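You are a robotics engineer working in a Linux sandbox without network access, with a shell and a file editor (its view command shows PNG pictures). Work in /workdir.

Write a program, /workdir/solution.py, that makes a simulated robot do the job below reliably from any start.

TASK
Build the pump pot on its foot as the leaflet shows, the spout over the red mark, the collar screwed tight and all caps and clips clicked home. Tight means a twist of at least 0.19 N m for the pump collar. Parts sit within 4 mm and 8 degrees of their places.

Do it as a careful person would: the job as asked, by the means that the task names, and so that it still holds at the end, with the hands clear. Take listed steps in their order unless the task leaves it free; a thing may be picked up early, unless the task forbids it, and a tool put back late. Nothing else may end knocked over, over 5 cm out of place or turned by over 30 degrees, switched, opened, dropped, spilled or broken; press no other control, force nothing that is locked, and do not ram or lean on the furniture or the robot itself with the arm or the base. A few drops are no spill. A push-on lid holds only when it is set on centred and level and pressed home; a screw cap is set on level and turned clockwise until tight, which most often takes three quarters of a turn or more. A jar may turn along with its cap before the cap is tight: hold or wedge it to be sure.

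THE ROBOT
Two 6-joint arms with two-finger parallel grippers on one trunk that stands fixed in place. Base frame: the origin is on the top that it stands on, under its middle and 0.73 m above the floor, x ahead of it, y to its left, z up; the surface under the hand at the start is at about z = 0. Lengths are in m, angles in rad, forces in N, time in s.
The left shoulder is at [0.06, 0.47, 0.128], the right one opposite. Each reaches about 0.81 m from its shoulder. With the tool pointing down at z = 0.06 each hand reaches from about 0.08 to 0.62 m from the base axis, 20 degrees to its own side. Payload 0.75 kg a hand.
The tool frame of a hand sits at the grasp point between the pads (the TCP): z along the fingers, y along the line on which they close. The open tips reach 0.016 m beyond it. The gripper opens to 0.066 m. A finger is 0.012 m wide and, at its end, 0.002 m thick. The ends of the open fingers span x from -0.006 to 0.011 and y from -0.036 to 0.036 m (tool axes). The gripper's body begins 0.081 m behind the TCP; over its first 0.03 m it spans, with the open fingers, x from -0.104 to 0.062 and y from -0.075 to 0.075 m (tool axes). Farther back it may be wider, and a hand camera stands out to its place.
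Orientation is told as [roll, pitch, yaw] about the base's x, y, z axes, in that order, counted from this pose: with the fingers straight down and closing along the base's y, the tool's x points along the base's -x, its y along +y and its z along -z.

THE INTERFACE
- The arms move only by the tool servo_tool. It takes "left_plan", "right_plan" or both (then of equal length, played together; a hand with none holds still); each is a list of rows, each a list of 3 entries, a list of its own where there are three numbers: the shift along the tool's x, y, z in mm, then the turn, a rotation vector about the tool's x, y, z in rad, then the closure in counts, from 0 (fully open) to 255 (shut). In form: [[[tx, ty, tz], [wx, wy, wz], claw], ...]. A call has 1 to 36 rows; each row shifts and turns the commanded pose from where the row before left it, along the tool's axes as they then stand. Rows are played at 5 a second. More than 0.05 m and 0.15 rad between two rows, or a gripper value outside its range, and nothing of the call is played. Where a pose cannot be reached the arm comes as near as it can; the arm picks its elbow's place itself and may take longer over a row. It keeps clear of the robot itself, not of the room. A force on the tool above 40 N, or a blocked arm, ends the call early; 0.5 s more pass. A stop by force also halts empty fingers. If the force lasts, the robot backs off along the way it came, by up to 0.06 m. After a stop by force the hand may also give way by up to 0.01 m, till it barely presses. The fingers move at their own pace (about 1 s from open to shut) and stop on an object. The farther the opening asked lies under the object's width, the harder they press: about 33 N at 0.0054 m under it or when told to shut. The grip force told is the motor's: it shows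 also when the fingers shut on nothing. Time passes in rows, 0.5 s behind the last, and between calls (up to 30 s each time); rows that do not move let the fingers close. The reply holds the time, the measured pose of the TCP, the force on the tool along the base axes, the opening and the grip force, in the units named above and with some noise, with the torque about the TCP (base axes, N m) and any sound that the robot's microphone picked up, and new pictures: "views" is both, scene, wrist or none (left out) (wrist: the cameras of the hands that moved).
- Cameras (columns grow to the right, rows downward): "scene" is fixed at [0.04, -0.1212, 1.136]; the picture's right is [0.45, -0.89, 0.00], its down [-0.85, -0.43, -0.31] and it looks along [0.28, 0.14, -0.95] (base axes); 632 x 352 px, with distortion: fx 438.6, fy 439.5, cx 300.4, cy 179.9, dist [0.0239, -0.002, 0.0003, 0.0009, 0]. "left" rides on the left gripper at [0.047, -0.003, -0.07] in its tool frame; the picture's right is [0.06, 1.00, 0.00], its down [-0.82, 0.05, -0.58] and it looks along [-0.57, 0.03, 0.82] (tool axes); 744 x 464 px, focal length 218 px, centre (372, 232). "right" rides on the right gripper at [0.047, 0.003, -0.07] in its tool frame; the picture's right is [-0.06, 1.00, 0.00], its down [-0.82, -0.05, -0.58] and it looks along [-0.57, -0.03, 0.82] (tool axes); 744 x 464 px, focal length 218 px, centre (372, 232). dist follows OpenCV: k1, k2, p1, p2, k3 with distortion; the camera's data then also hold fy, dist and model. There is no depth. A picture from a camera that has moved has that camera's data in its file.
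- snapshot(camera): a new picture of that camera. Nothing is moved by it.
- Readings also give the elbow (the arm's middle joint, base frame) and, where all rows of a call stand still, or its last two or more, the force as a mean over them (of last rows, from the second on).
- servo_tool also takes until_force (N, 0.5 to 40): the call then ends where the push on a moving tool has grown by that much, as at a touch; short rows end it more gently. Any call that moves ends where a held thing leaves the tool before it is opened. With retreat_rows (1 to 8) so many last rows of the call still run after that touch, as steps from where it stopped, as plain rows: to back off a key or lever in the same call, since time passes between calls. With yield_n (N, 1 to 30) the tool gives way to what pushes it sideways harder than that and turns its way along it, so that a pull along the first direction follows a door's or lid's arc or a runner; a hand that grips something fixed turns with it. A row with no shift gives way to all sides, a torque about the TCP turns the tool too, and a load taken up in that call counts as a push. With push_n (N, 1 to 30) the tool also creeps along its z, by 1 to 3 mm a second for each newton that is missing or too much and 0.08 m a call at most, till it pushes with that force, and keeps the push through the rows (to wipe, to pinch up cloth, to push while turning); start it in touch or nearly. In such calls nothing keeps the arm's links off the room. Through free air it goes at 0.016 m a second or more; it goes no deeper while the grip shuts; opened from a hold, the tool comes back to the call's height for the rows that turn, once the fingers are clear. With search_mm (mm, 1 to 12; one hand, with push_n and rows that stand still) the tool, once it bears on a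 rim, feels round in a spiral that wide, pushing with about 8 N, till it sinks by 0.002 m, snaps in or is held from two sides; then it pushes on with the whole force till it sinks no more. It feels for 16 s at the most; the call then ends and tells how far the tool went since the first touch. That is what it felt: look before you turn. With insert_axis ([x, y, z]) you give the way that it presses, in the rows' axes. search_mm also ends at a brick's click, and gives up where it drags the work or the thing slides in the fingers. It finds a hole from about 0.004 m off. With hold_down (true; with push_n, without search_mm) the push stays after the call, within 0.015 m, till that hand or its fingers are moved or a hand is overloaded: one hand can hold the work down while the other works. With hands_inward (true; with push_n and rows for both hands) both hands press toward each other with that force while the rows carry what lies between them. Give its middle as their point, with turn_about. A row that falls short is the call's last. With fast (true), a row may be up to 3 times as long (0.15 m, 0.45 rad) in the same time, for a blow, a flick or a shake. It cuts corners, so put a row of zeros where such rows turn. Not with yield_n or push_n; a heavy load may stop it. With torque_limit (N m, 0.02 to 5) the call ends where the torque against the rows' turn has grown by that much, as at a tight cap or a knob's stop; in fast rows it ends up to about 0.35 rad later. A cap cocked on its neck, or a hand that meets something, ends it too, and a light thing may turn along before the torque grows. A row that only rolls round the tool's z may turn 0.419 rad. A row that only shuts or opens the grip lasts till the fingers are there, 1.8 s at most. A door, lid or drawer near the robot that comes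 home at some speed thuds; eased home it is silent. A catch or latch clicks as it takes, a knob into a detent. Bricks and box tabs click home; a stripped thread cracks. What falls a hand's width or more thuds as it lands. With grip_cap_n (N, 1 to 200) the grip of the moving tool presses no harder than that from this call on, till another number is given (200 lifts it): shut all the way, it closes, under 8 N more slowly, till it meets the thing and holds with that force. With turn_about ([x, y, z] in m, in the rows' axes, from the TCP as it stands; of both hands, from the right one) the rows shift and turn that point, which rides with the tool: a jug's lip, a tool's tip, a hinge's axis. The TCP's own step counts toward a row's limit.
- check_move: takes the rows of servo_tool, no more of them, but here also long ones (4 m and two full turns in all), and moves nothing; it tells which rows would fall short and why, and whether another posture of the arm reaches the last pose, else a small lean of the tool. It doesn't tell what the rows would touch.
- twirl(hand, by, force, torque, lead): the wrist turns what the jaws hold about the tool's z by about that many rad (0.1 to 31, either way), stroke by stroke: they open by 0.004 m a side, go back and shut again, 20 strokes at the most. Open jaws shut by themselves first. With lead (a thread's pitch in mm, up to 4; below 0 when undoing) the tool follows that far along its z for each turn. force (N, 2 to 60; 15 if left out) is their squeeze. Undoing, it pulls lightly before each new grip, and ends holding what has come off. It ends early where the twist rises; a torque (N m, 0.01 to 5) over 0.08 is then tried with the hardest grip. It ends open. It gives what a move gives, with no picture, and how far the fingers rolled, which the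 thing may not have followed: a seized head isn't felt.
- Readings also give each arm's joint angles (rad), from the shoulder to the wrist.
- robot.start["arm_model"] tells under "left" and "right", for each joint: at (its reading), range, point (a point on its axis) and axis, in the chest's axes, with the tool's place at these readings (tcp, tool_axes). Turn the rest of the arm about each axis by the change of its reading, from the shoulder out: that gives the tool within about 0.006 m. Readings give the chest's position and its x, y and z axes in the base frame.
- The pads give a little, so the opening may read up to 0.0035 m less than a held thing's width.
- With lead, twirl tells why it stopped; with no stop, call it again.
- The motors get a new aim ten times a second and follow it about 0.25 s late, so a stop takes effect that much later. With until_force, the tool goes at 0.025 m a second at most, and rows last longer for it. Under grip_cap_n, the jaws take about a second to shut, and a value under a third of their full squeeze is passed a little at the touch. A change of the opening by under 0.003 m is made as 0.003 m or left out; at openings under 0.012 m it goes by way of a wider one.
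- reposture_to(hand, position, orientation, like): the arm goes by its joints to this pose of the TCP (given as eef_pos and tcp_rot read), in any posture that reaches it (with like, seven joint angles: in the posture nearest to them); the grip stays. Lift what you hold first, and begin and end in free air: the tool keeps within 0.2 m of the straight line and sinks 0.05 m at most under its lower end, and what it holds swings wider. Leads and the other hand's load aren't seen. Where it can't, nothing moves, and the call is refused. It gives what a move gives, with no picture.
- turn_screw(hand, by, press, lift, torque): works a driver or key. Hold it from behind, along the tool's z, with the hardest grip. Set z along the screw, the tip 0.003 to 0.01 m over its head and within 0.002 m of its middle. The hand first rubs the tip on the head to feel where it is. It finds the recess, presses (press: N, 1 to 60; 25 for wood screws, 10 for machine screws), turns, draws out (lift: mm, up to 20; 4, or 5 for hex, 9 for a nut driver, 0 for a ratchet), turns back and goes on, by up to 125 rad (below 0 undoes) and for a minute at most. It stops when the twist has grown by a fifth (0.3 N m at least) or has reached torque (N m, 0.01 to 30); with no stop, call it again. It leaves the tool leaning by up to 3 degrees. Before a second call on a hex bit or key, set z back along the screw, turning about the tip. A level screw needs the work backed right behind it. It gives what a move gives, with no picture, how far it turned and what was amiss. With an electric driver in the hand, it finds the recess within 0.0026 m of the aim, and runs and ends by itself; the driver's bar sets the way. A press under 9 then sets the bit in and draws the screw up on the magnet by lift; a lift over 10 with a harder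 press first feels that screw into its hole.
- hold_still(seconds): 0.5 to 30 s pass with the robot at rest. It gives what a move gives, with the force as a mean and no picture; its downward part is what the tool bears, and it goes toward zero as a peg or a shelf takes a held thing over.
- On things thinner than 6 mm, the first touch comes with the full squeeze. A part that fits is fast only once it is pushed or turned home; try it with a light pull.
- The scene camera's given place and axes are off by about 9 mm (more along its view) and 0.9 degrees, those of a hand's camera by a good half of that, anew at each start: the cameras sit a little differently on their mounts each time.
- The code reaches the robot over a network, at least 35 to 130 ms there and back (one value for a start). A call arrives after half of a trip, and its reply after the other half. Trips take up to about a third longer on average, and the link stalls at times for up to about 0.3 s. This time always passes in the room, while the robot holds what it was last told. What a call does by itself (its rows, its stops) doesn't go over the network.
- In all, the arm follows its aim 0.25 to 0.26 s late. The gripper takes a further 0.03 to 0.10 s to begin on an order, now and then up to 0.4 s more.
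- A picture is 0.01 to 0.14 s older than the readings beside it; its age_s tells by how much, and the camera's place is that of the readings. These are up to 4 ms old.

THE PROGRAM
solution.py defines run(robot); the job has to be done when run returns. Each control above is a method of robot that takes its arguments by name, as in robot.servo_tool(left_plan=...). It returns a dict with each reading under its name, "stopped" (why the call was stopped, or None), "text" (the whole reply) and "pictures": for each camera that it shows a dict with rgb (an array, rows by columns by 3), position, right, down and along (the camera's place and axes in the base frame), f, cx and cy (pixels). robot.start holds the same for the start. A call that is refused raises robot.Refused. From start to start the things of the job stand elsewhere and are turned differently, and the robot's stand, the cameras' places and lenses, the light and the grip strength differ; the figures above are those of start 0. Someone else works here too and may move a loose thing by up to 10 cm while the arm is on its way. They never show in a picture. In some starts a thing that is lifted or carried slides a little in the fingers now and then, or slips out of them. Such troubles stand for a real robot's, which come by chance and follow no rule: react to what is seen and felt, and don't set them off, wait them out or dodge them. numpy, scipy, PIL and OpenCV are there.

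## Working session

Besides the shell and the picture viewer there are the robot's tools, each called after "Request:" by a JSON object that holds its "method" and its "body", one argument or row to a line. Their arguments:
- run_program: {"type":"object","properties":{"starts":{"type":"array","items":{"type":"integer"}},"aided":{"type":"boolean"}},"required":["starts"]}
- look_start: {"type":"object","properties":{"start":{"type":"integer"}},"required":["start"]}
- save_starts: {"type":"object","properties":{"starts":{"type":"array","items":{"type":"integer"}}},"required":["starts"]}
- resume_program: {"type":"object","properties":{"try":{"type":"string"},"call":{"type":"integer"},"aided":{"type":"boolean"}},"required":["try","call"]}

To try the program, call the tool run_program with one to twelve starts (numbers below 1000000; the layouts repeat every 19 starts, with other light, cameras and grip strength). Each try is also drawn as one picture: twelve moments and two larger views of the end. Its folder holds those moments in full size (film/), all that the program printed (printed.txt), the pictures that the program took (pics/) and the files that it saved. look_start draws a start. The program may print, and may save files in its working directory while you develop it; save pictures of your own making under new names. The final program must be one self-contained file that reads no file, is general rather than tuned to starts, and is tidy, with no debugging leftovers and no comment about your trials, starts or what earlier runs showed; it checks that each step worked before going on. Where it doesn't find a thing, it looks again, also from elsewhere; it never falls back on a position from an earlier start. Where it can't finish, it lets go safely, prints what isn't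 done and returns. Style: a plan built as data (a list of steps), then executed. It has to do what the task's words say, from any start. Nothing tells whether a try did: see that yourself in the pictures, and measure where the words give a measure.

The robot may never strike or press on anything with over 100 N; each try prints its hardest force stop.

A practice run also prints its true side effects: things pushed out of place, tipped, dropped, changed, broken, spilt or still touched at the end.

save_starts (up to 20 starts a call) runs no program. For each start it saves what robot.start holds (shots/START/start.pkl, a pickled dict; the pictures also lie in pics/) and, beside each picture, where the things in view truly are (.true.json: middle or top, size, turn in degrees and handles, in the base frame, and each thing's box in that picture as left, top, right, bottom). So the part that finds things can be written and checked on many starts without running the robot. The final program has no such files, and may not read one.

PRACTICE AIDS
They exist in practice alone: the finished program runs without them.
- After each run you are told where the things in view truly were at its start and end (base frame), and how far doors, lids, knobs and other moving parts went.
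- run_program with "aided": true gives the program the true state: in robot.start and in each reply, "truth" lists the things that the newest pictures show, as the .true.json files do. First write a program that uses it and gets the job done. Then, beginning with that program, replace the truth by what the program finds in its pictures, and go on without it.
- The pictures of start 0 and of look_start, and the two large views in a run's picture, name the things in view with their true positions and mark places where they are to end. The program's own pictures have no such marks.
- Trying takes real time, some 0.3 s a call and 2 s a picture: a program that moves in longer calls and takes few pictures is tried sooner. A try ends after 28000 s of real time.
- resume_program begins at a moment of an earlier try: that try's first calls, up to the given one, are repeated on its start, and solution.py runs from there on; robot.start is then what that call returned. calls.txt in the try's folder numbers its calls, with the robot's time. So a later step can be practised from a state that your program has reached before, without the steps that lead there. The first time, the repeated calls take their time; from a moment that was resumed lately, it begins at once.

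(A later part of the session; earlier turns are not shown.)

Request:
{"method": "run_program", "body": {
  "starts": [19,21,22,25,26,28,29,30,32,34,35,36],
  "aided": true
}}

```text
start 19: the program ran to its end; ended at 1716 s after 1379 calls; force stops 0; side effects: none; picture: runs/035_start19/film.png
truly, at the start (base frame, m): turntable foot middle [0.263, 0.023, 0.016], turned -89.0 degrees; ball ring middle [0.125, 0.324, 0.004], turned 134.0 degrees; bottom pan middle [0.254, 0.353, 0.014], turned -90.0 degrees; liner seat middle [0.114, 0.044, 0.012], turned -155.0 degrees; wide glass liner middle [0.387, 0.287, 0.067], turned -78.0 degrees; trim band middle [0.219, 0.516, 0.008], turned -18.0 degrees; neck seal middle [0.149, -0.074, 0.004], turned -174.0 degrees; riser tube middle [0.458, -0.214, 0.015], turned 38.0 degrees; pump bellows middle [0.277, -0.085, 0.014], turned 172.0 degrees; pump spring middle [0.312, -0.395, 0.014], turned -89.0 degrees; push plate middle [0.153, -0.173, 0.014], turned -179.0 degrees; pivot cap middle [0.288, 0.161, 0.008], turned 64.0 degrees; steel jacket middle [0.4, 0.467, 0.054], turned -97.0 degrees; pot shoulder middle [0.255, -0.194, 0.041], turned -88.0 degrees; pouring spout middle [0.269, 0.231, 0.007], turned -138.0 degrees; pump collar middle [0.262, -0.328, 0.011], turned -74.0 degrees
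truly, at the end (base frame, m): turntable foot middle [0.264, 0.022, 0.016], turned -89.0 degrees; bottom pan middle [0.27, 0.023, 0.03], turned -150.0 degrees; trim band middle [0.27, 0.024, 0.052], turned 176.0 degrees; steel jacket middle [0.27, 0.023, 0.085], turned 115.0 degrees; pot shoulder middle [0.27, 0.023, 0.181], turned -89.0 degrees; pouring spout middle [0.213, 0.022, 0.174], turned -89.0 degrees; pump collar middle [0.27, 0.023, 0.223], turned 16.0 degrees; press cap middle [0.269, 0.024, 0.243], turned -17.0 degrees; carrying handle middle [0.27, 0.023, 0.228], turned -89.0 degrees; cracked liner middle [0.318, -0.63, 0.069], turned -90.0 degrees; bottom cup middle [0.258, -0.77, 0.155], turned -90.0 degrees; lidless vacuum jug middle [0.348, 0.767, 0.121], turned -172.0 degrees; taped badge box middle [0.623, -0.42, 0.035], turned -96.0 degrees; one-cup jug middle [0.258, -0.791, 0.072], turned -90.0 degrees; taped gasket set box middle [0.628, 0.52, 0.035], turned -87.0 degrees; taped rivet box middle [0.633, 0.37, 0.035], turned -94.0 degrees
fit steel jacket: the steel jacket is not where it was
fit trim band: the trim band does not sit right in the hand
BUILT

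start 21: the program ran to its end; ended at 1811 s after 1460 calls; force stops 0; side effects: none; picture: runs/035_start21/film.png
truly, at the start (base frame, m): turntable foot middle [0.253, 0.091, 0.016], turned -14.0 degrees; ball ring middle [0.096, 0.085, 0.004], turned -63.0 degrees; bottom pan middle [0.222, 0.259, 0.014], turned -98.0 degrees; liner seat middle [0.032, 0.206, 0.012], turned 31.0 degrees; wide glass liner middle [0.381, 0.257, 0.067], turned -98.0 degrees; trim band middle [0.254, 0.464, 0.008], turned -134.0 degrees; neck seal middle [0.463, -0.248, 0.004], turned -78.0 degrees; riser tube middle [0.177, -0.102, 0.015], turned -110.0 degrees; pump bellows middle [0.302, -0.107, 0.014], turned 80.0 degrees; pump spring middle [0.474, -0.144, 0.014], turned -83.0 degrees; push plate middle [0.25, -0.431, 0.014], turned 167.0 degrees; pivot cap middle [0.342, -0.186, 0.008], turned -104.0 degrees; steel jacket middle [0.457, 0.411, 0.054], turned 66.0 degrees; pot shoulder middle [0.24, -0.255, 0.041], turned 169.0 degrees; pouring spout middle [0.075, -0.252, 0.007], turned -42.0 degrees; pump collar middle [0.372, -0.344, 0.011], turned 158.0 degrees
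truly, at the end (base frame, m): turntable foot middle [0.255, 0.093, 0.016], turned -14.0 degrees; bottom pan middle [0.256, 0.1, 0.03], turned -111.0 degrees; trim band middle [0.257, 0.1, 0.052], turned -180.0 degrees; steel jacket middle [0.256, 0.1, 0.085], turned 149.0 degrees; pot shoulder middle [0.256, 0.1, 0.181], turned -13.0 degrees; pouring spout middle [0.243, 0.044, 0.174], turned -14.0 degrees; pump collar middle [0.256, 0.1, 0.223], turned -6.0 degrees; press cap middle [0.256, 0.099, 0.243], turned -149.0 degrees; carrying handle middle [0.256, 0.1, 0.228], turned -13.0 degrees; lidless vacuum jug middle [0.348, 0.717, 0.121], turned -172.0 degrees; cracked liner middle [0.318, -0.68, 0.069], turned -90.0 degrees; taped badge box middle [0.623, -0.47, 0.035], turned -96.0 degrees; taped gasket set box middle [0.628, 0.47, 0.035], turned -87.0 degrees; taped washer box middle [0.633, -0.32, 0.035], turned -88.0 degrees; taped rivet box middle [0.633, 0.32, 0.035], turned -94.0 degrees; one-cup jug middle [0.258, -0.841, 0.072], turned -90.0 degrees
fit shoulder: the shoulder is not where it was
fit collar: the right arm cannot reach that far
BUILT

start 22: the program ran to its end; ended at 1718 s after 1328 calls; force stops 0; side effects: none; picture: runs/035_start22/film.png
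truly, at the start (base frame, m): turntable foot middle [0.345, 0.061, 0.016], turned -87.0 degrees; ball ring middle [0.132, -0.036, 0.004], turned -100.0 degrees; bottom pan middle [0.199, 0.188, 0.014], turned -2.0 degrees; liner seat middle [0.215, 0.059, 0.012], turned -136.0 degrees; wide glass liner middle [0.446, 0.241, 0.067], turned 134.0 degrees; trim band middle [0.264, 0.556, 0.008], turned 96.0 degrees; neck seal middle [0.321, -0.063, 0.004], turned 169.0 degrees; riser tube middle [0.462, -0.164, 0.015], turned 148.0 degrees; pump bellows middle [0.403, -0.247, 0.014], turned -74.0 degrees; pump spring middle [0.162, -0.235, 0.014], turned 26.0 degrees; push plate middle [0.24, -0.314, 0.014], turned 94.0 degrees; pivot cap middle [0.299, 0.157, 0.008], turned 128.0 degrees; steel jacket middle [0.436, 0.397, 0.054], turned -110.0 degrees; pot shoulder middle [0.262, -0.201, 0.041], turned -95.0 degrees; pouring spout middle [0.349, -0.326, 0.007], turned -180.0 degrees; pump collar middle [0.542, -0.311, 0.011], turned 34.0 degrees
truly, at the end (base frame, m): turntable foot middle [0.347, 0.062, 0.016], turned -87.0 degrees; bottom pan middle [0.353, 0.063, 0.03], turned -13.0 degrees; trim band middle [0.352, 0.062, 0.052], turned -35.0 degrees; steel jacket middle [0.353, 0.063, 0.085], turned -145.0 degrees; pot shoulder middle [0.353, 0.063, 0.181], turned -89.0 degrees; pouring spout middle [0.296, 0.061, 0.174], turned -89.0 degrees; pump collar middle [0.353, 0.063, 0.223], turned 154.0 degrees; press cap middle [0.353, 0.062, 0.243], turned 32.0 degrees; carrying handle middle [0.353, 0.063, 0.228], turned -88.0 degrees; cracked liner middle [0.368, -0.63, 0.069], turned -90.0 degrees; bottom cup middle [0.308, -0.77, 0.155], turned -90.0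 degrees; lidless vacuum jug middle [0.398, 0.767, 0.121], turned -172.0 degrees; one-cup jug middle [0.308, -0.791, 0.072], turned -90.0 degrees; taped gasket set box middle [0.678, 0.52, 0.035], turned -87.0 degrees; leaflet middle [0.567, -0.82, 0.243], turned -90.0 degrees; taped badge box middle [0.673, -0.42, 0.035], turned -96.0 degrees
fit shoulder: something near the shoulder has been moved
BUILT

start 25: the program ran to its end; ended at 1452 s after 1205 calls; force stops 0; side effects: none; picture: runs/035_start25/film.png
truly, at the start (base frame, m): turntable foot middle [0.317, 0.06, 0.016], turned -90.0 degrees; ball ring middle [0.137, 0.059, 0.004], turned -48.0 degrees; bottom pan middle [0.293, 0.31, 0.014], turned -90.0 degrees; liner seat middle [0.302, 0.194, 0.012], turned 154.0 degrees; wide glass liner middle [0.456, 0.262, 0.067], turned -13.0 degrees; trim band middle [0.263, 0.457, 0.008], turned 180.0 degrees; neck seal middle [0.32, -0.086, 0.004], turned -144.0 degrees; riser tube middle [0.133, -0.227, 0.015], turned 138.0 degrees; pump bellows middle [0.52, -0.215, 0.014], turned -57.0 degrees; pump spring middle [0.313, -0.276, 0.014], turned 145.0 degrees; push plate middle [0.32, -0.176, 0.014], turned -129.0 degrees; pivot cap middle [0.186, 0.24, 0.008], turned 52.0 degrees; steel jacket middle [0.481, 0.478, 0.054], turned -42.0 degrees; pot shoulder middle [0.449, -0.461, 0.041], turned -140.0 degrees; pouring spout middle [0.217, -0.216, 0.007], turned 78.0 degrees; pump collar middle [0.494, -0.318, 0.011], turned 153.0 degrees
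truly, at the end (base frame, m): turntable foot middle [0.318, 0.062, 0.016], turned -90.0 degrees; bottom pan middle [0.324, 0.063, 0.03], turned -136.0 degrees; trim band middle [0.325, 0.063, 0.052], turned 164.0 degrees; steel jacket middle [0.324, 0.063, 0.085], turned 43.0 degrees; pot shoulder middle [0.324, 0.063, 0.181], turned -91.0 degrees; pouring spout middle [0.267, 0.063, 0.174], turned -92.0 degrees; pump collar middle [0.324, 0.063, 0.223], turned -118.0 degrees; press cap middle [0.324, 0.062, 0.243], turned -137.0 degrees; carrying handle middle [0.324, 0.063, 0.228], turned -91.0 degrees; cracked liner middle [0.368, -0.63, 0.069], turned -90.0 degrees; bottom cup middle [0.308, -0.77, 0.155], turned -90.0 degrees; lidless vacuum jug middle [0.398, 0.767, 0.121], turned -172.0 degrees; one-cup jug middle [0.308, -0.791, 0.072], turned -90.0 degrees; taped badge box middle [0.673, -0.42, 0.035], turned -96.0 degrees; leaflet middle [0.567, -0.82, 0.243], turned -90.0 degrees; taped gasket set box middle [0.678, 0.52, 0.035], turned -87.0 degrees
fit spout: the right arm cannot reach that far
BUILT

start 26: the program ran to its end; ended at 1543 s after 1325 calls; force stops 0; side effects: none; picture: runs/035_start26/film.png
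truly, at the start (base frame, m): turntable foot middle [0.344, 0.195, 0.016], turned 76.0 degrees; ball ring middle [0.161, 0.215, 0.004], turned 123.0 degrees; bottom pan middle [0.292, 0.386, 0.014], turned 93.0 degrees; liner seat middle [0.477, 0.298, 0.012], turned -1.0 degrees; wide glass liner middle [0.455, 0.433, 0.067], turned 147.0 degrees; trim band middle [0.139, 0.631, 0.008], turned 74.0 degrees; neck seal middle [0.132, -0.281, 0.004], turned -40.0 degrees; riser tube middle [0.38, -0.143, 0.015], turned -170.0 degrees; pump bellows middle [0.355, -0.21, 0.014], turned 141.0 degrees; pump spring middle [0.482, -0.183, 0.014], turned -43.0 degrees; push plate middle [0.449, -0.062, 0.014], turned -29.0 degrees; pivot cap middle [0.092, 0.181, 0.008], turned -143.0 degrees; steel jacket middle [0.488, 0.577, 0.054], turned -104.0 degrees; pot shoulder middle [0.178, -0.037, 0.041], turned -160.0 degrees; pouring spout middle [0.186, 0.082, 0.007], turned -79.0 degrees; pump collar middle [0.317, -0.337, 0.011], turned 75.0 degrees
truly, at the end (base frame, m): turntable foot middle [0.344, 0.196, 0.016], turned 76.0 degrees; bottom pan middle [0.338, 0.198, 0.03], turned 81.0 degrees; trim band middle [0.338, 0.199, 0.052], turned -59.0 degrees; steel jacket middle [0.338, 0.198, 0.085], turned 2.0 degrees; pot shoulder middle [0.338, 0.198, 0.181], turned 77.0 degrees; pouring spout middle [0.393, 0.185, 0.174], turned 77.0 degrees; pump collar middle [0.338, 0.198, 0.223], turned 152.0 degrees; press cap middle [0.338, 0.198, 0.243], turned -78.0 degrees; carrying handle middle [0.338, 0.198, 0.228], turned -104.0 degrees; cracked liner middle [0.368, -0.53, 0.069], turned -90.0 degrees; bottom cup middle [0.308, -0.67, 0.155], turned -90.0 degrees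; one-cup jug middle [0.308, -0.691, 0.072], turned -90.0 degrees; leaflet middle [0.567, -0.72, 0.243], turned -90.0 degrees; handle rest middle [0.458, 0.185, 0.018], turned -88.0 degrees; taped rivet box middle [0.683, 0.47, 0.035], turned -94.0 degrees; leaflet middle [0.638, 0.171, 0.263], turned -89.0 degrees
BUILT

start 28: the program ran to its end; ended at 1762 s after 1386 calls; force stops 0; side effects: none; picture: runs/035_start28/film.png
truly, at the start (base frame, m): turntable foot middle [0.295, 0.113, 0.016], turned -93.0 degrees; ball ring middle [0.222, 0.235, 0.004], turned 62.0 degrees; bottom pan middle [0.243, 0.36, 0.014], turned -90.0 degrees; liner seat middle [0.408, 0.242, 0.012], turned -93.0 degrees; wide glass liner middle [0.388, 0.351, 0.067], turned -81.0 degrees; trim band middle [0.228, 0.528, 0.008], turned -117.0 degrees; neck seal middle [0.128, 0.042, 0.004], turned 121.0 degrees; riser tube middle [0.348, 0.244, 0.014], turned -108.0 degrees; pump bellows middle [0.076, -0.316, 0.014], turned 170.0 degrees; pump spring middle [0.313, -0.324, 0.014], turned 42.0 degrees; push plate middle [0.444, -0.149, 0.014], turned 101.0 degrees; pivot cap middle [0.115, 0.286, 0.008], turned -34.0 degrees; steel jacket middle [0.443, 0.516, 0.054], turned 88.0 degrees; pot shoulder middle [0.254, -0.187, 0.041], turned -105.0 degrees; pouring spout middle [0.097, -0.208, 0.007], turned 77.0 degrees; pump collar middle [0.409, -0.265, 0.011], turned -156.0 degrees
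truly, at the end (base frame, m): turntable foot middle [0.296, 0.112, 0.016], turned -93.0 degrees; bottom pan middle [0.303, 0.112, 0.03], turned -121.0 degrees; trim band middle [0.303, 0.113, 0.052], turned -163.0 degrees; steel jacket middle [0.303, 0.112, 0.085], turned -10.0 degrees; pot shoulder middle [0.303, 0.112, 0.181], turned -94.0 degrees; pouring spout middle [0.246, 0.116, 0.174], turned -95.0 degrees; pump collar middle [0.303, 0.112, 0.223], turned -70.0 degrees; press cap middle [0.303, 0.112, 0.243], turned 29.0 degrees; carrying handle middle [0.303, 0.112, 0.228], turned -93.0 degrees; cracked liner middle [0.318, -0.58, 0.069], turned -90.0 degrees; bottom cup middle [0.258, -0.72, 0.155], turned -90.0 degrees; one-cup jug middle [0.258, -0.741, 0.072], turned -90.0 degrees; leaflet middle [0.517, -0.77, 0.243], turned -90.0 degrees; lidless vacuum jug middle [0.348, 0.817, 0.121], turned -172.0 degrees; taped badge box middle [0.623, -0.37, 0.035], turned -96.0 degrees; taped rivet box middle [0.633, 0.42, 0.035], turned -94.0 degrees
fit liner seat: the fingers do not get round the liner seat
fit glass liner: the glass liner is not where it was
BUILT

start 29: the program ran to its end; ended at 1670 s after 1316 calls; force stops 0; side effects: none; picture: runs/035_start29/film.png
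truly, at the start (base frame, m): turntable foot middle [0.316, 0.006, 0.016], turned -88.0 degrees; ball ring middle [0.13, -0.043, 0.004], turned 58.0 degrees; bottom pan middle [0.293, 0.26, 0.014], turned -90.0 degrees; liner seat middle [0.31, 0.127, 0.012], turned -47.0 degrees; wide glass liner middle [0.447, 0.231, 0.067], turned -120.0 degrees; trim band middle [0.284, 0.422, 0.008], turned -105.0 degrees; neck seal middle [0.125, -0.341, 0.004], turned 124.0 degrees; riser tube middle [0.146, -0.058, 0.017], turned 59.0 degrees; pump bellows middle [0.458, -0.393, 0.014], turned 107.0 degrees; pump spring middle [0.518, -0.29, 0.014], turned 5.0 degrees; push plate middle [0.363, -0.113, 0.014], turned -113.0 degrees; pivot cap middle [0.145, 0.293, 0.008], turned -84.0 degrees; steel jacket middle [0.456, 0.386, 0.054], turned -97.0 degrees; pot shoulder middle [0.3, -0.245, 0.041], turned -101.0 degrees; pouring spout middle [0.239, 0.13, 0.007], turned -47.0 degrees; pump collar middle [0.145, -0.192, 0.011], turned 92.0 degrees
truly, at the end (base frame, m): turntable foot middle [0.318, 0.005, 0.016], turned -89.0 degrees; bottom pan middle [0.324, 0.005, 0.03], turned -176.0 degrees; trim band middle [0.324, 0.006, 0.052], turned -167.0 degrees; riser tube middle [0.324, 0.005, 0.119], turned 101.0 degrees; pump bellows middle [0.324, 0.006, 0.2], turned -141.0 degrees; steel jacket middle [0.324, 0.005, 0.085], turned -180.0 degrees; pot shoulder middle [0.324, 0.005, 0.181], turned -89.0 degrees; pouring spout middle [0.267, 0.005, 0.174], turned -89.0 degrees; pump collar middle [0.324, 0.005, 0.223], turned 137.0 degrees; press cap middle [0.324, 0.005, 0.243], turned 59.0 degrees; carrying handle middle [0.324, 0.005, 0.228], turned -89.0 degrees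; cracked liner middle [0.368, -0.68, 0.069], turned -90.0 degrees; lidless vacuum jug middle [0.398, 0.717, 0.121], turned -172.0 degrees; bottom cup middle [0.308, -0.82, 0.155], turned -90.0 degrees; screw-in jug base middle [0.166, 0.71, 0.014], turned 120.0 degrees; taped badge box middle [0.673, -0.47, 0.035], turned -96.0 degrees
fit bottom pan: the bottom pan is not where it was
fit neck seal: no hand can take the neck seal
BUILT

start 30: the program ran to its end; ended at 1781 s after 1373 calls; force stops 0; side effects: none; picture: runs/035_start30/film.png
truly, at the start (base frame, m): turntable foot middle [0.343, -0.028, 0.016], turned -77.0 degrees; ball ring middle [0.192, -0.006, 0.004], turned 68.0 degrees; bottom pan middle [0.259, 0.173, 0.014], turned -83.0 degrees; liner seat middle [0.505, 0.155, 0.012], turned 1.0 degrees; wide glass liner middle [0.398, 0.245, 0.067], turned -94.0 degrees; trim band middle [0.225, 0.385, 0.008], turned -92.0 degrees; neck seal middle [0.358, -0.155, 0.004], turned 81.0 degrees; riser tube middle [0.21, -0.168, 0.015], turned 73.0 degrees; pump bellows middle [0.235, -0.451, 0.014], turned -56.0 degrees; pump spring middle [0.371, -0.274, 0.014], turned -42.0 degrees; push plate middle [0.57, -0.47, 0.014], turned 83.0 degrees; pivot cap middle [0.416, 0.104, 0.008], turned 78.0 degrees; steel jacket middle [0.547, 0.275, 0.054], turned 173.0 degrees; pot shoulder middle [0.21, -0.288, 0.041], turned -4.0 degrees; pouring spout middle [0.43, -0.385, 0.007], turned -174.0 degrees; pump collar middle [0.447, -0.29, 0.011], turned -82.0 degrees
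truly, at the end (base frame, m): turntable foot middle [0.345, -0.029, 0.016], turned -77.0 degrees; bottom pan middle [0.351, -0.027, 0.03], turned -24.0 degrees; trim band middle [0.351, -0.028, 0.052], turned -169.0 degrees; steel jacket middle [0.351, -0.027, 0.085], turned 179.0 degrees; pot shoulder middle [0.351, -0.027, 0.181], turned -77.0 degrees; pouring spout middle [0.295, -0.04, 0.174], turned -76.0 degrees; pump collar middle [0.351, -0.027, 0.223], turned 6.0 degrees; press cap middle [0.35, -0.028, 0.243], turned -59.0 degrees; carrying handle middle [0.351, -0.027, 0.228], turned -76.0 degrees; lidless vacuum jug middle [0.398, 0.667, 0.121], turned -172.0 degrees; cracked liner middle [0.368, -0.73, 0.069], turned -90.0 degrees; screw-in jug base middle [0.166, 0.66, 0.014], turned 120.0 degrees; tube stand middle [0.448, -0.175, 0.035], turned 90.0 degrees; bottom cup middle [0.308, -0.87, 0.155], turned -90.0 degrees; taped badge box middle [0.673, -0.52, 0.035], turned -96.0 degrees; taped gasket set box middle [0.678, 0.42, 0.035], turned -87.0 degrees
fit steel jacket: the right arm cannot reach that far
BUILT

start 32: the program ran to its end; ended at 882 s after 664 calls; force stops 0; side effects: none; picture: runs/035_start32/film.png
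truly, at the start (base frame, m): turntable foot middle [0.248, -0.066, 0.016], turned -68.0 degrees; ball ring middle [0.304, 0.241, 0.004], turned 172.0 degrees; bottom pan middle [0.272, 0.105, 0.014], turned -77.0 degrees; liner seat middle [0.457, 0.118, 0.012], turned 154.0 degrees; wide glass liner middle [0.432, 0.247, 0.067], turned -90.0 degrees; trim band middle [0.345, 0.422, 0.008], turned 90.0 degrees; neck seal middle [0.315, -0.426, 0.004], turned 29.0 degrees; riser tube middle [0.412, -0.297, 0.015], turned 22.0 degrees; pump bellows middle [0.1, -0.178, 0.014], turned 174.0 degrees; pump spring middle [0.176, -0.229, 0.014], turned -39.0 degrees; push plate middle [0.399, -0.551, 0.014], turned 69.0 degrees; pivot cap middle [0.194, 0.221, 0.008], turned 39.0 degrees; steel jacket middle [0.543, 0.416, 0.054], turned 23.0 degrees; pot shoulder middle [0.287, -0.28, 0.041], turned -95.0 degrees; pouring spout middle [0.19, -0.44, 0.007], turned -119.0 degrees; pump collar middle [0.493, -0.534, 0.011], turned 82.0 degrees
truly, at the end (base frame, m): turntable foot middle [0.248, -0.064, 0.016], turned -68.0 degrees; bottom pan middle [0.254, -0.062, 0.03], turned -43.0 degrees; liner seat middle [0.255, -0.062, 0.032], turned 143.0 degrees; wide glass liner middle [0.323, -0.16, 0.043], turned -85.0 degrees; trim band middle [0.255, -0.062, 0.052], turned -38.0 degrees; neck seal middle [0.224, -0.083, 0.048], turned 120.0 degrees; riser tube middle [0.412, -0.297, 0.015], turned 22.0 degrees; pump bellows middle [0.1, -0.178, 0.014], turned 174.0 degrees; pump spring middle [0.176, -0.229, 0.014], turned -39.0 degrees; push plate middle [0.399, -0.551, 0.014], turned 69.0 degrees; pivot cap middle [0.254, -0.062, 0.03], turned -18.0 degrees;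 steel jacket middle [0.255, -0.062, 0.086], turned -168.0 degrees; pot shoulder middle [0.286, -0.286, 0.041], turned -94.0 degrees; pouring spout middle [0.19, -0.44, 0.007], turned -119.0 degrees; pump collar middle [0.493, -0.534, 0.011], turned 82.0 degrees; press cap middle [0.532, -0.361, 0.007], turned -85.0 degrees
fit steel jacket: the steel jacket is not where it was
fit neck seal: the pot is not where it was
fit neck seal: the right arm cannot go that way
fit neck seal: the right arm cannot go that way
fit neck seal: the neck seal does not sit in its place
fit neck seal: the neck seal is nowhere to be seen
GAVE UP 8 fit neck seal

start 34: the program ran to its end; ended at 2100 s after 1615 calls; force stops 1, the hardest at 40 N; side effects: none; picture: runs/035_start34/film.png
truly, at the start (base frame, m): turntable foot middle [0.278, -0.044, 0.016], turned 90.0 degrees; ball ring middle [0.27, 0.104, 0.004], turned -156.0 degrees; bottom pan middle [0.289, 0.235, 0.014], turned -89.0 degrees; liner seat middle [0.12, 0.241, 0.012], turned -122.0 degrees; wide glass liner middle [0.433, 0.215, 0.067], turned -2.0 degrees; trim band middle [0.256, 0.39, 0.008], turned 85.0 degrees; neck seal middle [0.134, -0.049, 0.004], turned 46.0 degrees; riser tube middle [0.388, 0.09, 0.015], turned 75.0 degrees; pump bellows middle [0.22, -0.391, 0.014], turned 96.0 degrees; pump spring middle [0.295, -0.367, 0.014], turned -126.0 degrees; push plate middle [0.205, -0.303, 0.014], turned 54.0 degrees; pivot cap middle [0.366, -0.146, 0.008], turned -11.0 degrees; steel jacket middle [0.463, 0.348, 0.054], turned -108.0 degrees; pot shoulder middle [0.331, -0.262, 0.041], turned -94.0 degrees; pouring spout middle [0.13, -0.361, 0.007], turned -16.0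 degrees; pump collar middle [0.485, -0.267, 0.011], turned 0.0 degrees
truly, at the end (base frame, m): turntable foot middle [0.286, -0.021, 0.016], turned 129.0 degrees; bottom pan middle [0.282, -0.025, 0.03], turned -123.0 degrees; trim band middle [0.282, -0.025, 0.052], turned 155.0 degrees; steel jacket middle [0.282, -0.025, 0.085], turned 63.0 degrees; pot shoulder middle [0.282, -0.025, 0.181], turned 129.0 degrees; pouring spout middle [0.326, 0.011, 0.174], turned 129.0 degrees; pump collar middle [0.282, -0.025, 0.223], turned -4.0 degrees; press cap middle [0.282, -0.025, 0.243], turned -143.0 degrees; carrying handle middle [0.282, -0.025, 0.228], turned -51.0 degrees; lidless vacuum jug middle [0.398, 0.667, 0.121], turned -172.0 degrees; cracked liner middle [0.368, -0.73, 0.069], turned -90.0 degrees; bottom cup middle [0.308, -0.87, 0.155], turned -90.0 degrees; taped badge box middle [0.673, -0.52, 0.035], turned -96.0 degrees; tube stand middle [0.448, -0.175, 0.035], turned 90.0 degrees; taped gasket set box middle [0.678, 0.42, 0.035], turned -87.0 degrees; taped washer box middle [0.683, -0.37, 0.035], turned -88.0 degrees
fit spout: the left arm cannot reach that far
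fit spout: the right arm was stopped: stopped in row 11 (right hand): the force on the tool passed its limit at 40 N (the readings are from after the stop); the commanded pose is now the measured one
fit spout: the pot is not where it was
BUILT

start 35: the program ran to its end; ended at 1765 s after 1422 calls; force stops 0; side effects: none; picture: runs/035_start35/film.png
truly, at the start (base frame, m): turntable foot middle [0.298, 0.02, 0.016], turned 169.0 degrees; ball ring middle [0.154, 0.065, 0.004], turned 102.0 degrees; bottom pan middle [0.099, 0.201, 0.014], turned 94.0 degrees; liner seat middle [0.211, 0.163, 0.012], turned -178.0 degrees; wide glass liner middle [0.389, 0.255, 0.067], turned 142.0 degrees; trim band middle [0.206, 0.488, 0.008], turned -98.0 degrees; neck seal middle [0.142, -0.024, 0.004], turned -125.0 degrees; riser tube middle [0.54, -0.203, 0.015], turned -73.0 degrees; pump bellows middle [0.295, -0.421, 0.014], turned 60.0 degrees; push plate middle [0.509, -0.315, 0.014], turned 46.0 degrees; pivot cap middle [0.297, 0.373, 0.008], turned 11.0 degrees; steel jacket middle [0.505, 0.508, 0.054], turned 65.0 degrees; pot shoulder middle [0.227, -0.18, 0.041], turned 86.0 degrees; pouring spout middle [0.404, -0.22, 0.007], turned -132.0 degrees; pump collar middle [0.42, -0.423, 0.011], turned 132.0 degrees; press cap middle [0.109, -0.211, 0.007], turned -174.0 degrees
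truly, at the end (base frame, m): turntable foot middle [0.299, 0.019, 0.016], turned 169.0 degrees; bottom pan middle [0.299, 0.012, 0.03], turned 83.0 degrees; trim band middle [0.299, 0.013, 0.052], turned -31.0 degrees; steel jacket middle [0.299, 0.012, 0.085], turned 171.0 degrees; pot shoulder middle [0.299, 0.013, 0.181], turned 168.0 degrees; pouring spout middle [0.31, 0.068, 0.174], turned 169.0 degrees; pump collar middle [0.299, 0.013, 0.223], turned 150.0 degrees; press cap middle [0.299, 0.012, 0.243], turned 103.0 degrees; carrying handle middle [0.299, 0.013, 0.228], turned -12.0 degrees; cracked liner middle [0.368, -0.63, 0.069], turned -90.0 degrees; bottom cup middle [0.308, -0.77, 0.155], turned -90.0 degrees; lidless vacuum jug middle [0.398, 0.767, 0.121], turned -172.0 degrees; one-cup jug middle [0.308, -0.791, 0.072], turned -90.0 degrees; taped badge box middle [0.673, -0.42, 0.035], turned -96.0 degrees; leaflet middle [0.567, -0.82, 0.243], turned -90.0 degrees; taped gasket set box middle [0.678, 0.52, 0.035], turned -87.0 degrees
fit trim band: the trim band does not sit right in the hand
fit spout: something near the spout has been moved
BUILT

start 36: the program ran to its end; ended at 1666 s after 1316 calls; force stops 0; side effects: none; picture: runs/035_start36/film.png
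truly, at the start (base frame, m): turntable foot middle [0.315, -0.057, 0.016], turned 100.0 degrees; ball ring middle [0.159, 0.035, 0.004], turned 73.0 degrees; bottom pan middle [0.214, 0.293, 0.014], turned -81.0 degrees; liner seat middle [0.171, 0.127, 0.012], turned -143.0 degrees; wide glass liner middle [0.452, 0.263, 0.067], turned 88.0 degrees; trim band middle [0.307, 0.465, 0.008], turned -102.0 degrees; neck seal middle [0.175, -0.17, 0.004], turned 40.0 degrees; riser tube middle [0.507, -0.206, 0.015], turned -107.0 degrees; pump bellows middle [0.538, -0.293, 0.014], turned -62.0 degrees; pump spring middle [0.395, -0.197, 0.014], turned 63.0 degrees; push plate middle [0.148, -0.046, 0.014], turned 90.0 degrees; pivot cap middle [0.207, 0.389, 0.008], turned -11.0 degrees; steel jacket middle [0.47, 0.482, 0.054], turned 172.0 degrees; pot shoulder middle [0.311, -0.407, 0.041], turned -80.0 degrees; pouring spout middle [0.442, 0.179, 0.007], turned -160.0 degrees; pump collar middle [0.06, -0.33, 0.011], turned -161.0 degrees
truly, at the end (base frame, m): turntable foot middle [0.332, -0.061, 0.016], turned 96.0 degrees; bottom pan middle [0.325, -0.062, 0.03], turned -56.0 degrees; wide glass liner middle [0.325, -0.062, 0.105], turned 25.0 degrees; trim band middle [0.324, -0.062, 0.052], turned 165.0 degrees; riser tube middle [0.326, -0.062, 0.119], turned 144.0 degrees; pump bellows middle [0.538, -0.293, 0.014], turned -62.0 degrees; pump spring middle [0.395, -0.197, 0.014], turned 63.0 degrees; push plate middle [0.148, -0.046, 0.014], turned 90.0 degrees; steel jacket middle [0.325, -0.062, 0.085], turned -179.0 degrees; pot shoulder middle [0.325, -0.062, 0.181], turned 88.0 degrees; pouring spout middle [0.208, 0.031, 0.01], turned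 -75.0 degrees; pump collar middle [0.06, -0.33, 0.011], turned -161.0 degrees; press cap middle [0.392, -0.294, 0.007], turned 103.0 degrees; carrying handle middle [0.46, 0.048, 0.072], turned -69.0 degrees; cracked liner middle [0.368, -0.63, 0.069], turned -90.0 degrees; bottom cup middle [0.308, -0.77, 0.155], turned -90.0 degrees
fit steel jacket: the steel jacket is not where it was
fit spout: the right arm cannot reach that far
fit spout: the spout does not go into its place
fit spout: the spout does not go into its place
fit spout: no hand can take the spout
fit spout: no hand can take the spout
GAVE UP 11 fit spout
```

```bash
cd /workdir; cat lg; grep -n "=====\|checkpoint\|!!\|heard\|MOVED\|grooves\|next_move" runs/035_start32/log.txt | cut -c1-170
```

```text
#!/bin/bash
# ./lg RUN from to [a] : short log (calls from..to); a = with 'at' lines
f=runs/$1/log.txt
awk -v a=$2 -v b=$3 '{n=substr($1,2)+0; if(n>=a&&n<=b) print}' $f | grep -v "] settle\|] jaws\|] review $" | { [ -n "$4" ] && cat || grep -v "   at "; } | awk '{k=$1 $3 $4 $5; if($3=="fit"&&k==p) next; p=k; print}' | sed -e 's/  */ /g' -e 's/\[ /[/g' -e 's/ fit / /' | cut -c1-160
1:[0 0] ===== 0 survey 
22:[62 87] == checkpoint 0 TRUE [248. -66.  16.]
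23:[62 87] ===== 1 fit ball ring
24:[62 87] next_move ball ring left w56 cost 1.9 pitch 15 stop None
50:[104 160] == checkpoint 1 TRUE [255. -64.  12.]
51:[104 160] ===== 2 fit bottom pan
52:[104 160] next_move bottom pan left w3 cost 1.3 pitch 0 stop None
104:[151 208] == checkpoint 2 TRUE [254. -63.  30.]
105:[151 208] ===== 3 fit pivot cap
106:[151 208] next_move pivot cap left w18 cost 1.5 pitch 15 stop None
127:[186 248]   >> heard: snap
131:[190 252] == checkpoint 3 TRUE [254. -63.  28.]
132:[190 252] ===== 4 fit liner seat
133:[190 252] next_move liner seat left w58 cost 1.5 pitch 15 stop None
162:[234 295] == checkpoint 4 TRUE [253. -63.  32.]
163:[234 295] ===== 5 fit glass liner
164:[234 295] next_move glass liner left w42 cost 1.6 pitch 30 stop None
201:[278 339] == checkpoint 5 TRUE [254. -63. 105.]
202:[278 339] ===== 6 fit steel jacket
205:[286 357] grooves [-1.2 -1.1]
206:[286 357] next_move steel jacket left w3 cost 3.5 pitch 55 stop [145.  45.]
224:[320 406] next_move steel jacket right w3 cost 1.4 pitch 15 stop None
259:[352 451]   >> heard: pop
308:[385 501] next_move steel jacket right w3 cost 1.5 pitch 15 stop None
311:[389 510] !! fit steel jacket: the steel jacket is not where it was
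317:[412 554] grooves [1.  0.9]
318:[412 554] next_move steel jacket right w3 cost 1.6 pitch 15 stop None
366:[480 629] == checkpoint 6 TRUE [253. -62.  86.]
367:[480 629] ===== 7 fit trim band
368:[480 629] next_move trim band left w3 cost 1.5 pitch 15 stop None
394:[523 677] == checkpoint 7 TRUE [255. -62.  52.]
395:[523 677] ===== 8 fit neck seal
396:[523 677] next_move neck seal right w3 cost 1.7 pitch 0 stop None
409:[553 712] !! fit neck seal: the pot is not where it was
411:[565 730] !! fit neck seal: the right arm cannot go that way
413:[566 730] !! fit neck seal: the right arm cannot go that way
469:[596 772] !! fit neck seal: the neck seal does not sit in its place
472:[664 882] !! fit neck seal: the neck seal is nowhere to be seen
473:[664 882] !! GAVE UP 8 fit neck seal
```

View /workdir/runs/035_start32/film.png

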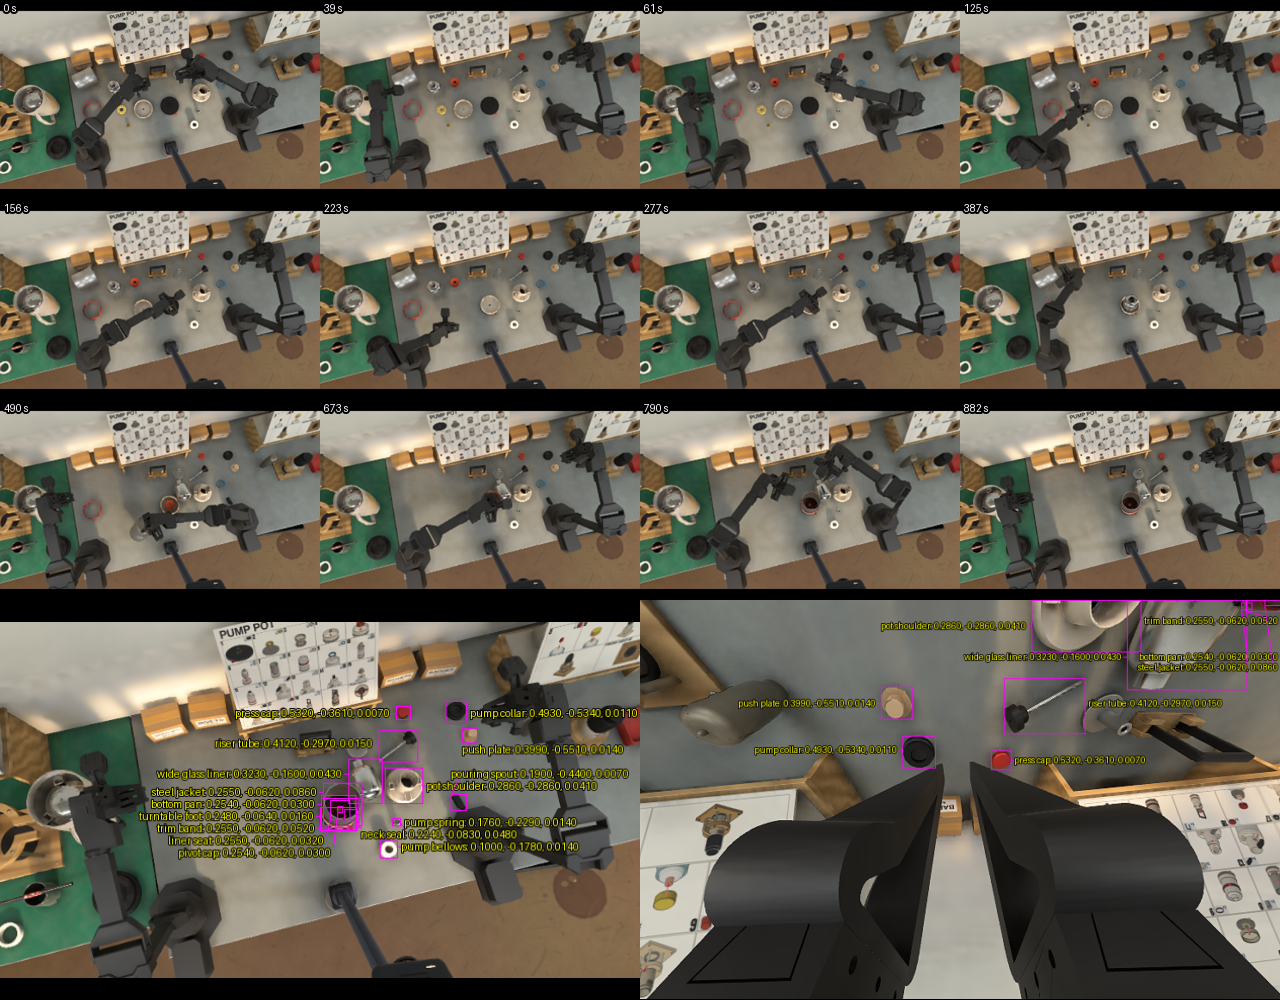

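```bash
cd /workdir && ./lg 035_start32 300 392 a
```

```text
[305 386] take steel jacket hand m0.73 c0.92 n279 moved [-1. 0.7 -0.8]° [0.9 1.7 0.2]mm mid [529.7 404.8 84.6] tilt 89.9 true [535. 400. 84.] 90 -69.0
[310 396] put_down steel jacket hand m0.84 c0.94 n297 moved [-1.2 3.1 0.7]° [-0.1 0.2 1.1]mm mid [141.7 49. 102.5] tilt 2.2 true [145. 46. 103.] 2 -31.0
[313 399] at [4.1 3.5 2.9] 1.3° F [1.5 -0.2 0.9] w2.6
[314 400] at [3.9 2.7 1.4] 1.2° F [1.6 -0.2 3.5] w2.6
[315 401] at [3.3 2. 1.2] 1.0° F [2. 0.2 5.7] w2.6
[315 401] lower 3 [3.3 2. 1.2] F [2. 0.2 5.7]
[320 406] put_down steel jacket m0.83 c0.94 n285 moved [0.3 -0.5 0. ]° [-2.8 -1.2 -0.5]mm mid [147.5 48. 64.5] tilt 0.6 true [151. 45. 65.] 0 -27.0
[320 406] next_move steel jacket right w3 cost 1.4 pitch 15 stop None
[326 417] approach steel jacket m0.70 c0.95 n394 moved [-0.5 0.6 -0.1]° [0.8 0.4 0.7]mm mid [148.3 48.4 65.2] tilt 0.2 true [151. 45. 65.] 0 -27.0
[330 420] approach steel jacket m0.70 c0.96 n426 moved [-0. 0.1 -0. ]° [0. -0.3 0.4]mm mid [148.3 48. 65.5] tilt 0.3 true [151. 45. 65.] 0 -27.0
[340 429] take steel jacket hand m0.26 c0.78 n379 moved [0.6 1.5 -0.4]° [0.3 -0.1 0.1]mm mid [148. 42. 103.] tilt 2.9 true [151. 39. 88.] 1 -25.0
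[343 438] sight steel jacket hand m0.34 c0.89 n368 moved [0.2 -0.7 0.4]° [-0.2 -0.1 -0.2]mm mid [250.5 -62.7 263. ] tilt 1.3 true [221. -43. 255.] 30 -122.0
[343 438] sight bottom pan m0.47 c0.42 n97 moved [0.1 0.3 0. ]° [-0.5 -3.5 1.4]mm mid [251.1 -65.1 31.4] tilt 0.3 true [254. -63. 30.] 0 -41.0
[348 446] sight steel jacket hand m0.37 c0.88 n272 moved [-0.9 0.5 1.2]° [-1.1 -0.1 0.1]mm mid [253.8 -63.8 127. ] tilt 1.5 true [218. -42. 120.] 34 -121.0
[348 446] sight bottom pan m0.75 c0.14 n38 moved [0.4 0.5 -0. ]° [3.8 2.5 0.1]mm mid [254.9 -62.6 30.1] tilt 0.7 true [254. -63. 30.] 1 -42.0
[352 451] >> heard: pop
[354 452] at [2.8 1.2 29. ] 0.7° F [4.7 -3.3 20.1] w3.0
[354 452] lower 4 [2.8 1.2 29. ] F [4.7 -3.3 20.1]
[357 454] sight steel jacket hand m0.32 c0.85 n243 moved [-1.2 0.9 1.6]° [-1.4 -0.1 -0.2]mm mid [252. -67.7 115. ] tilt 0.4 true [216. -39. 115.] 40 -124.0
[357 454] sight bottom pan m0.17 c0.03 n47 moved [0.1 0.2 -0. ]° [2.2 2.2 -0.1]mm mid [253.2 -62.8 29.9] tilt 0.2 true [251. -61. 37.] 16 -48.0
[363 461] at [1.1 -0.7 28.6] 0.2° F [4.5 -2.8 19.2] w3.0
[363 461] lower 4 [1.1 -0.7 28.6] F [4.5 -2.8 19.2]
[365 463] sight steel jacket hand m0.34 c0.87 n264 moved [-2.3 0.5 1.1]° [-0.9 -0.5 0.3]mm mid [251.1 -66.6 116.3] tilt 1.4 true [212. -39. 116.] 39 -122.0
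[365 463] sight bottom pan m0.13 c0.01 n31 moved [-0. -0.1 0. ]° [0.8 -0.2 -0. ]mm mid [251.9 -65.3 30. ] tilt 0.1 true [250. -60. 37.] 16 -48.0
[372 469] at [1.6 2. 30.6] 0.5° F [2.7 -1.9 13.5] w3.0
[372 469] lower 4 [1.6 2. 30.6] F [2.7 -1.9 13.5]
[374 472] sight steel jacket hand m0.30 c0.88 n275 moved [-1.2 0.6 -0.3]° [0.1 0.2 -0.1]mm mid [249.2 -64.1 118.1] tilt 1.1 true [209. -39. 116.] 40 -120.0
[374 472] sight bottom pan m0.31 c0.10 n58 moved [-0. 0.2 0. ]° [1.6 1.4 0.3]mm mid [252.7 -63.7 30.3] tilt 0.2 true [250. -60. 37.] 16 -48.0
[377 490] put_down steel jacket hand m0.18 c0.92 n326 moved [0.9 0.3 -2.1]° [1.9 -0.2 0.3]mm mid [158.9 103.3 96. ] tilt 0.8 true [145. 142. 83.] 32 -159.0
[380 496] at [-13.9 3.5 27.9] 1.7° F [-5. -9.2 6.5] w2.6
[380 496] lower 3 [-13.9 3.5 27.9] F [-5. -9.2 6.5]
[385 501] put_down steel jacket m0.19 c0.72 n282 moved [0.3 -0.2 0. ]° [7.2 -1. -0. ]mm mid [158.6 99.2 65. ] tilt 0.3 true [115. 120. 65.] 0 -146.0
[385 501] next_move steel jacket right w3 cost 1.5 pitch 15 stop None
[389 510] approach steel jacket m0.07 c0.96 n396 moved [0.1 -0. -0. ]° [2.7 1.9 0. ]mm mid [154.1 102.1 65. ] tilt 0.1 true [115. 120. 65.] 0 -146.0
[389 510] !! steel jacket: the steel jacket is not where it was
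```

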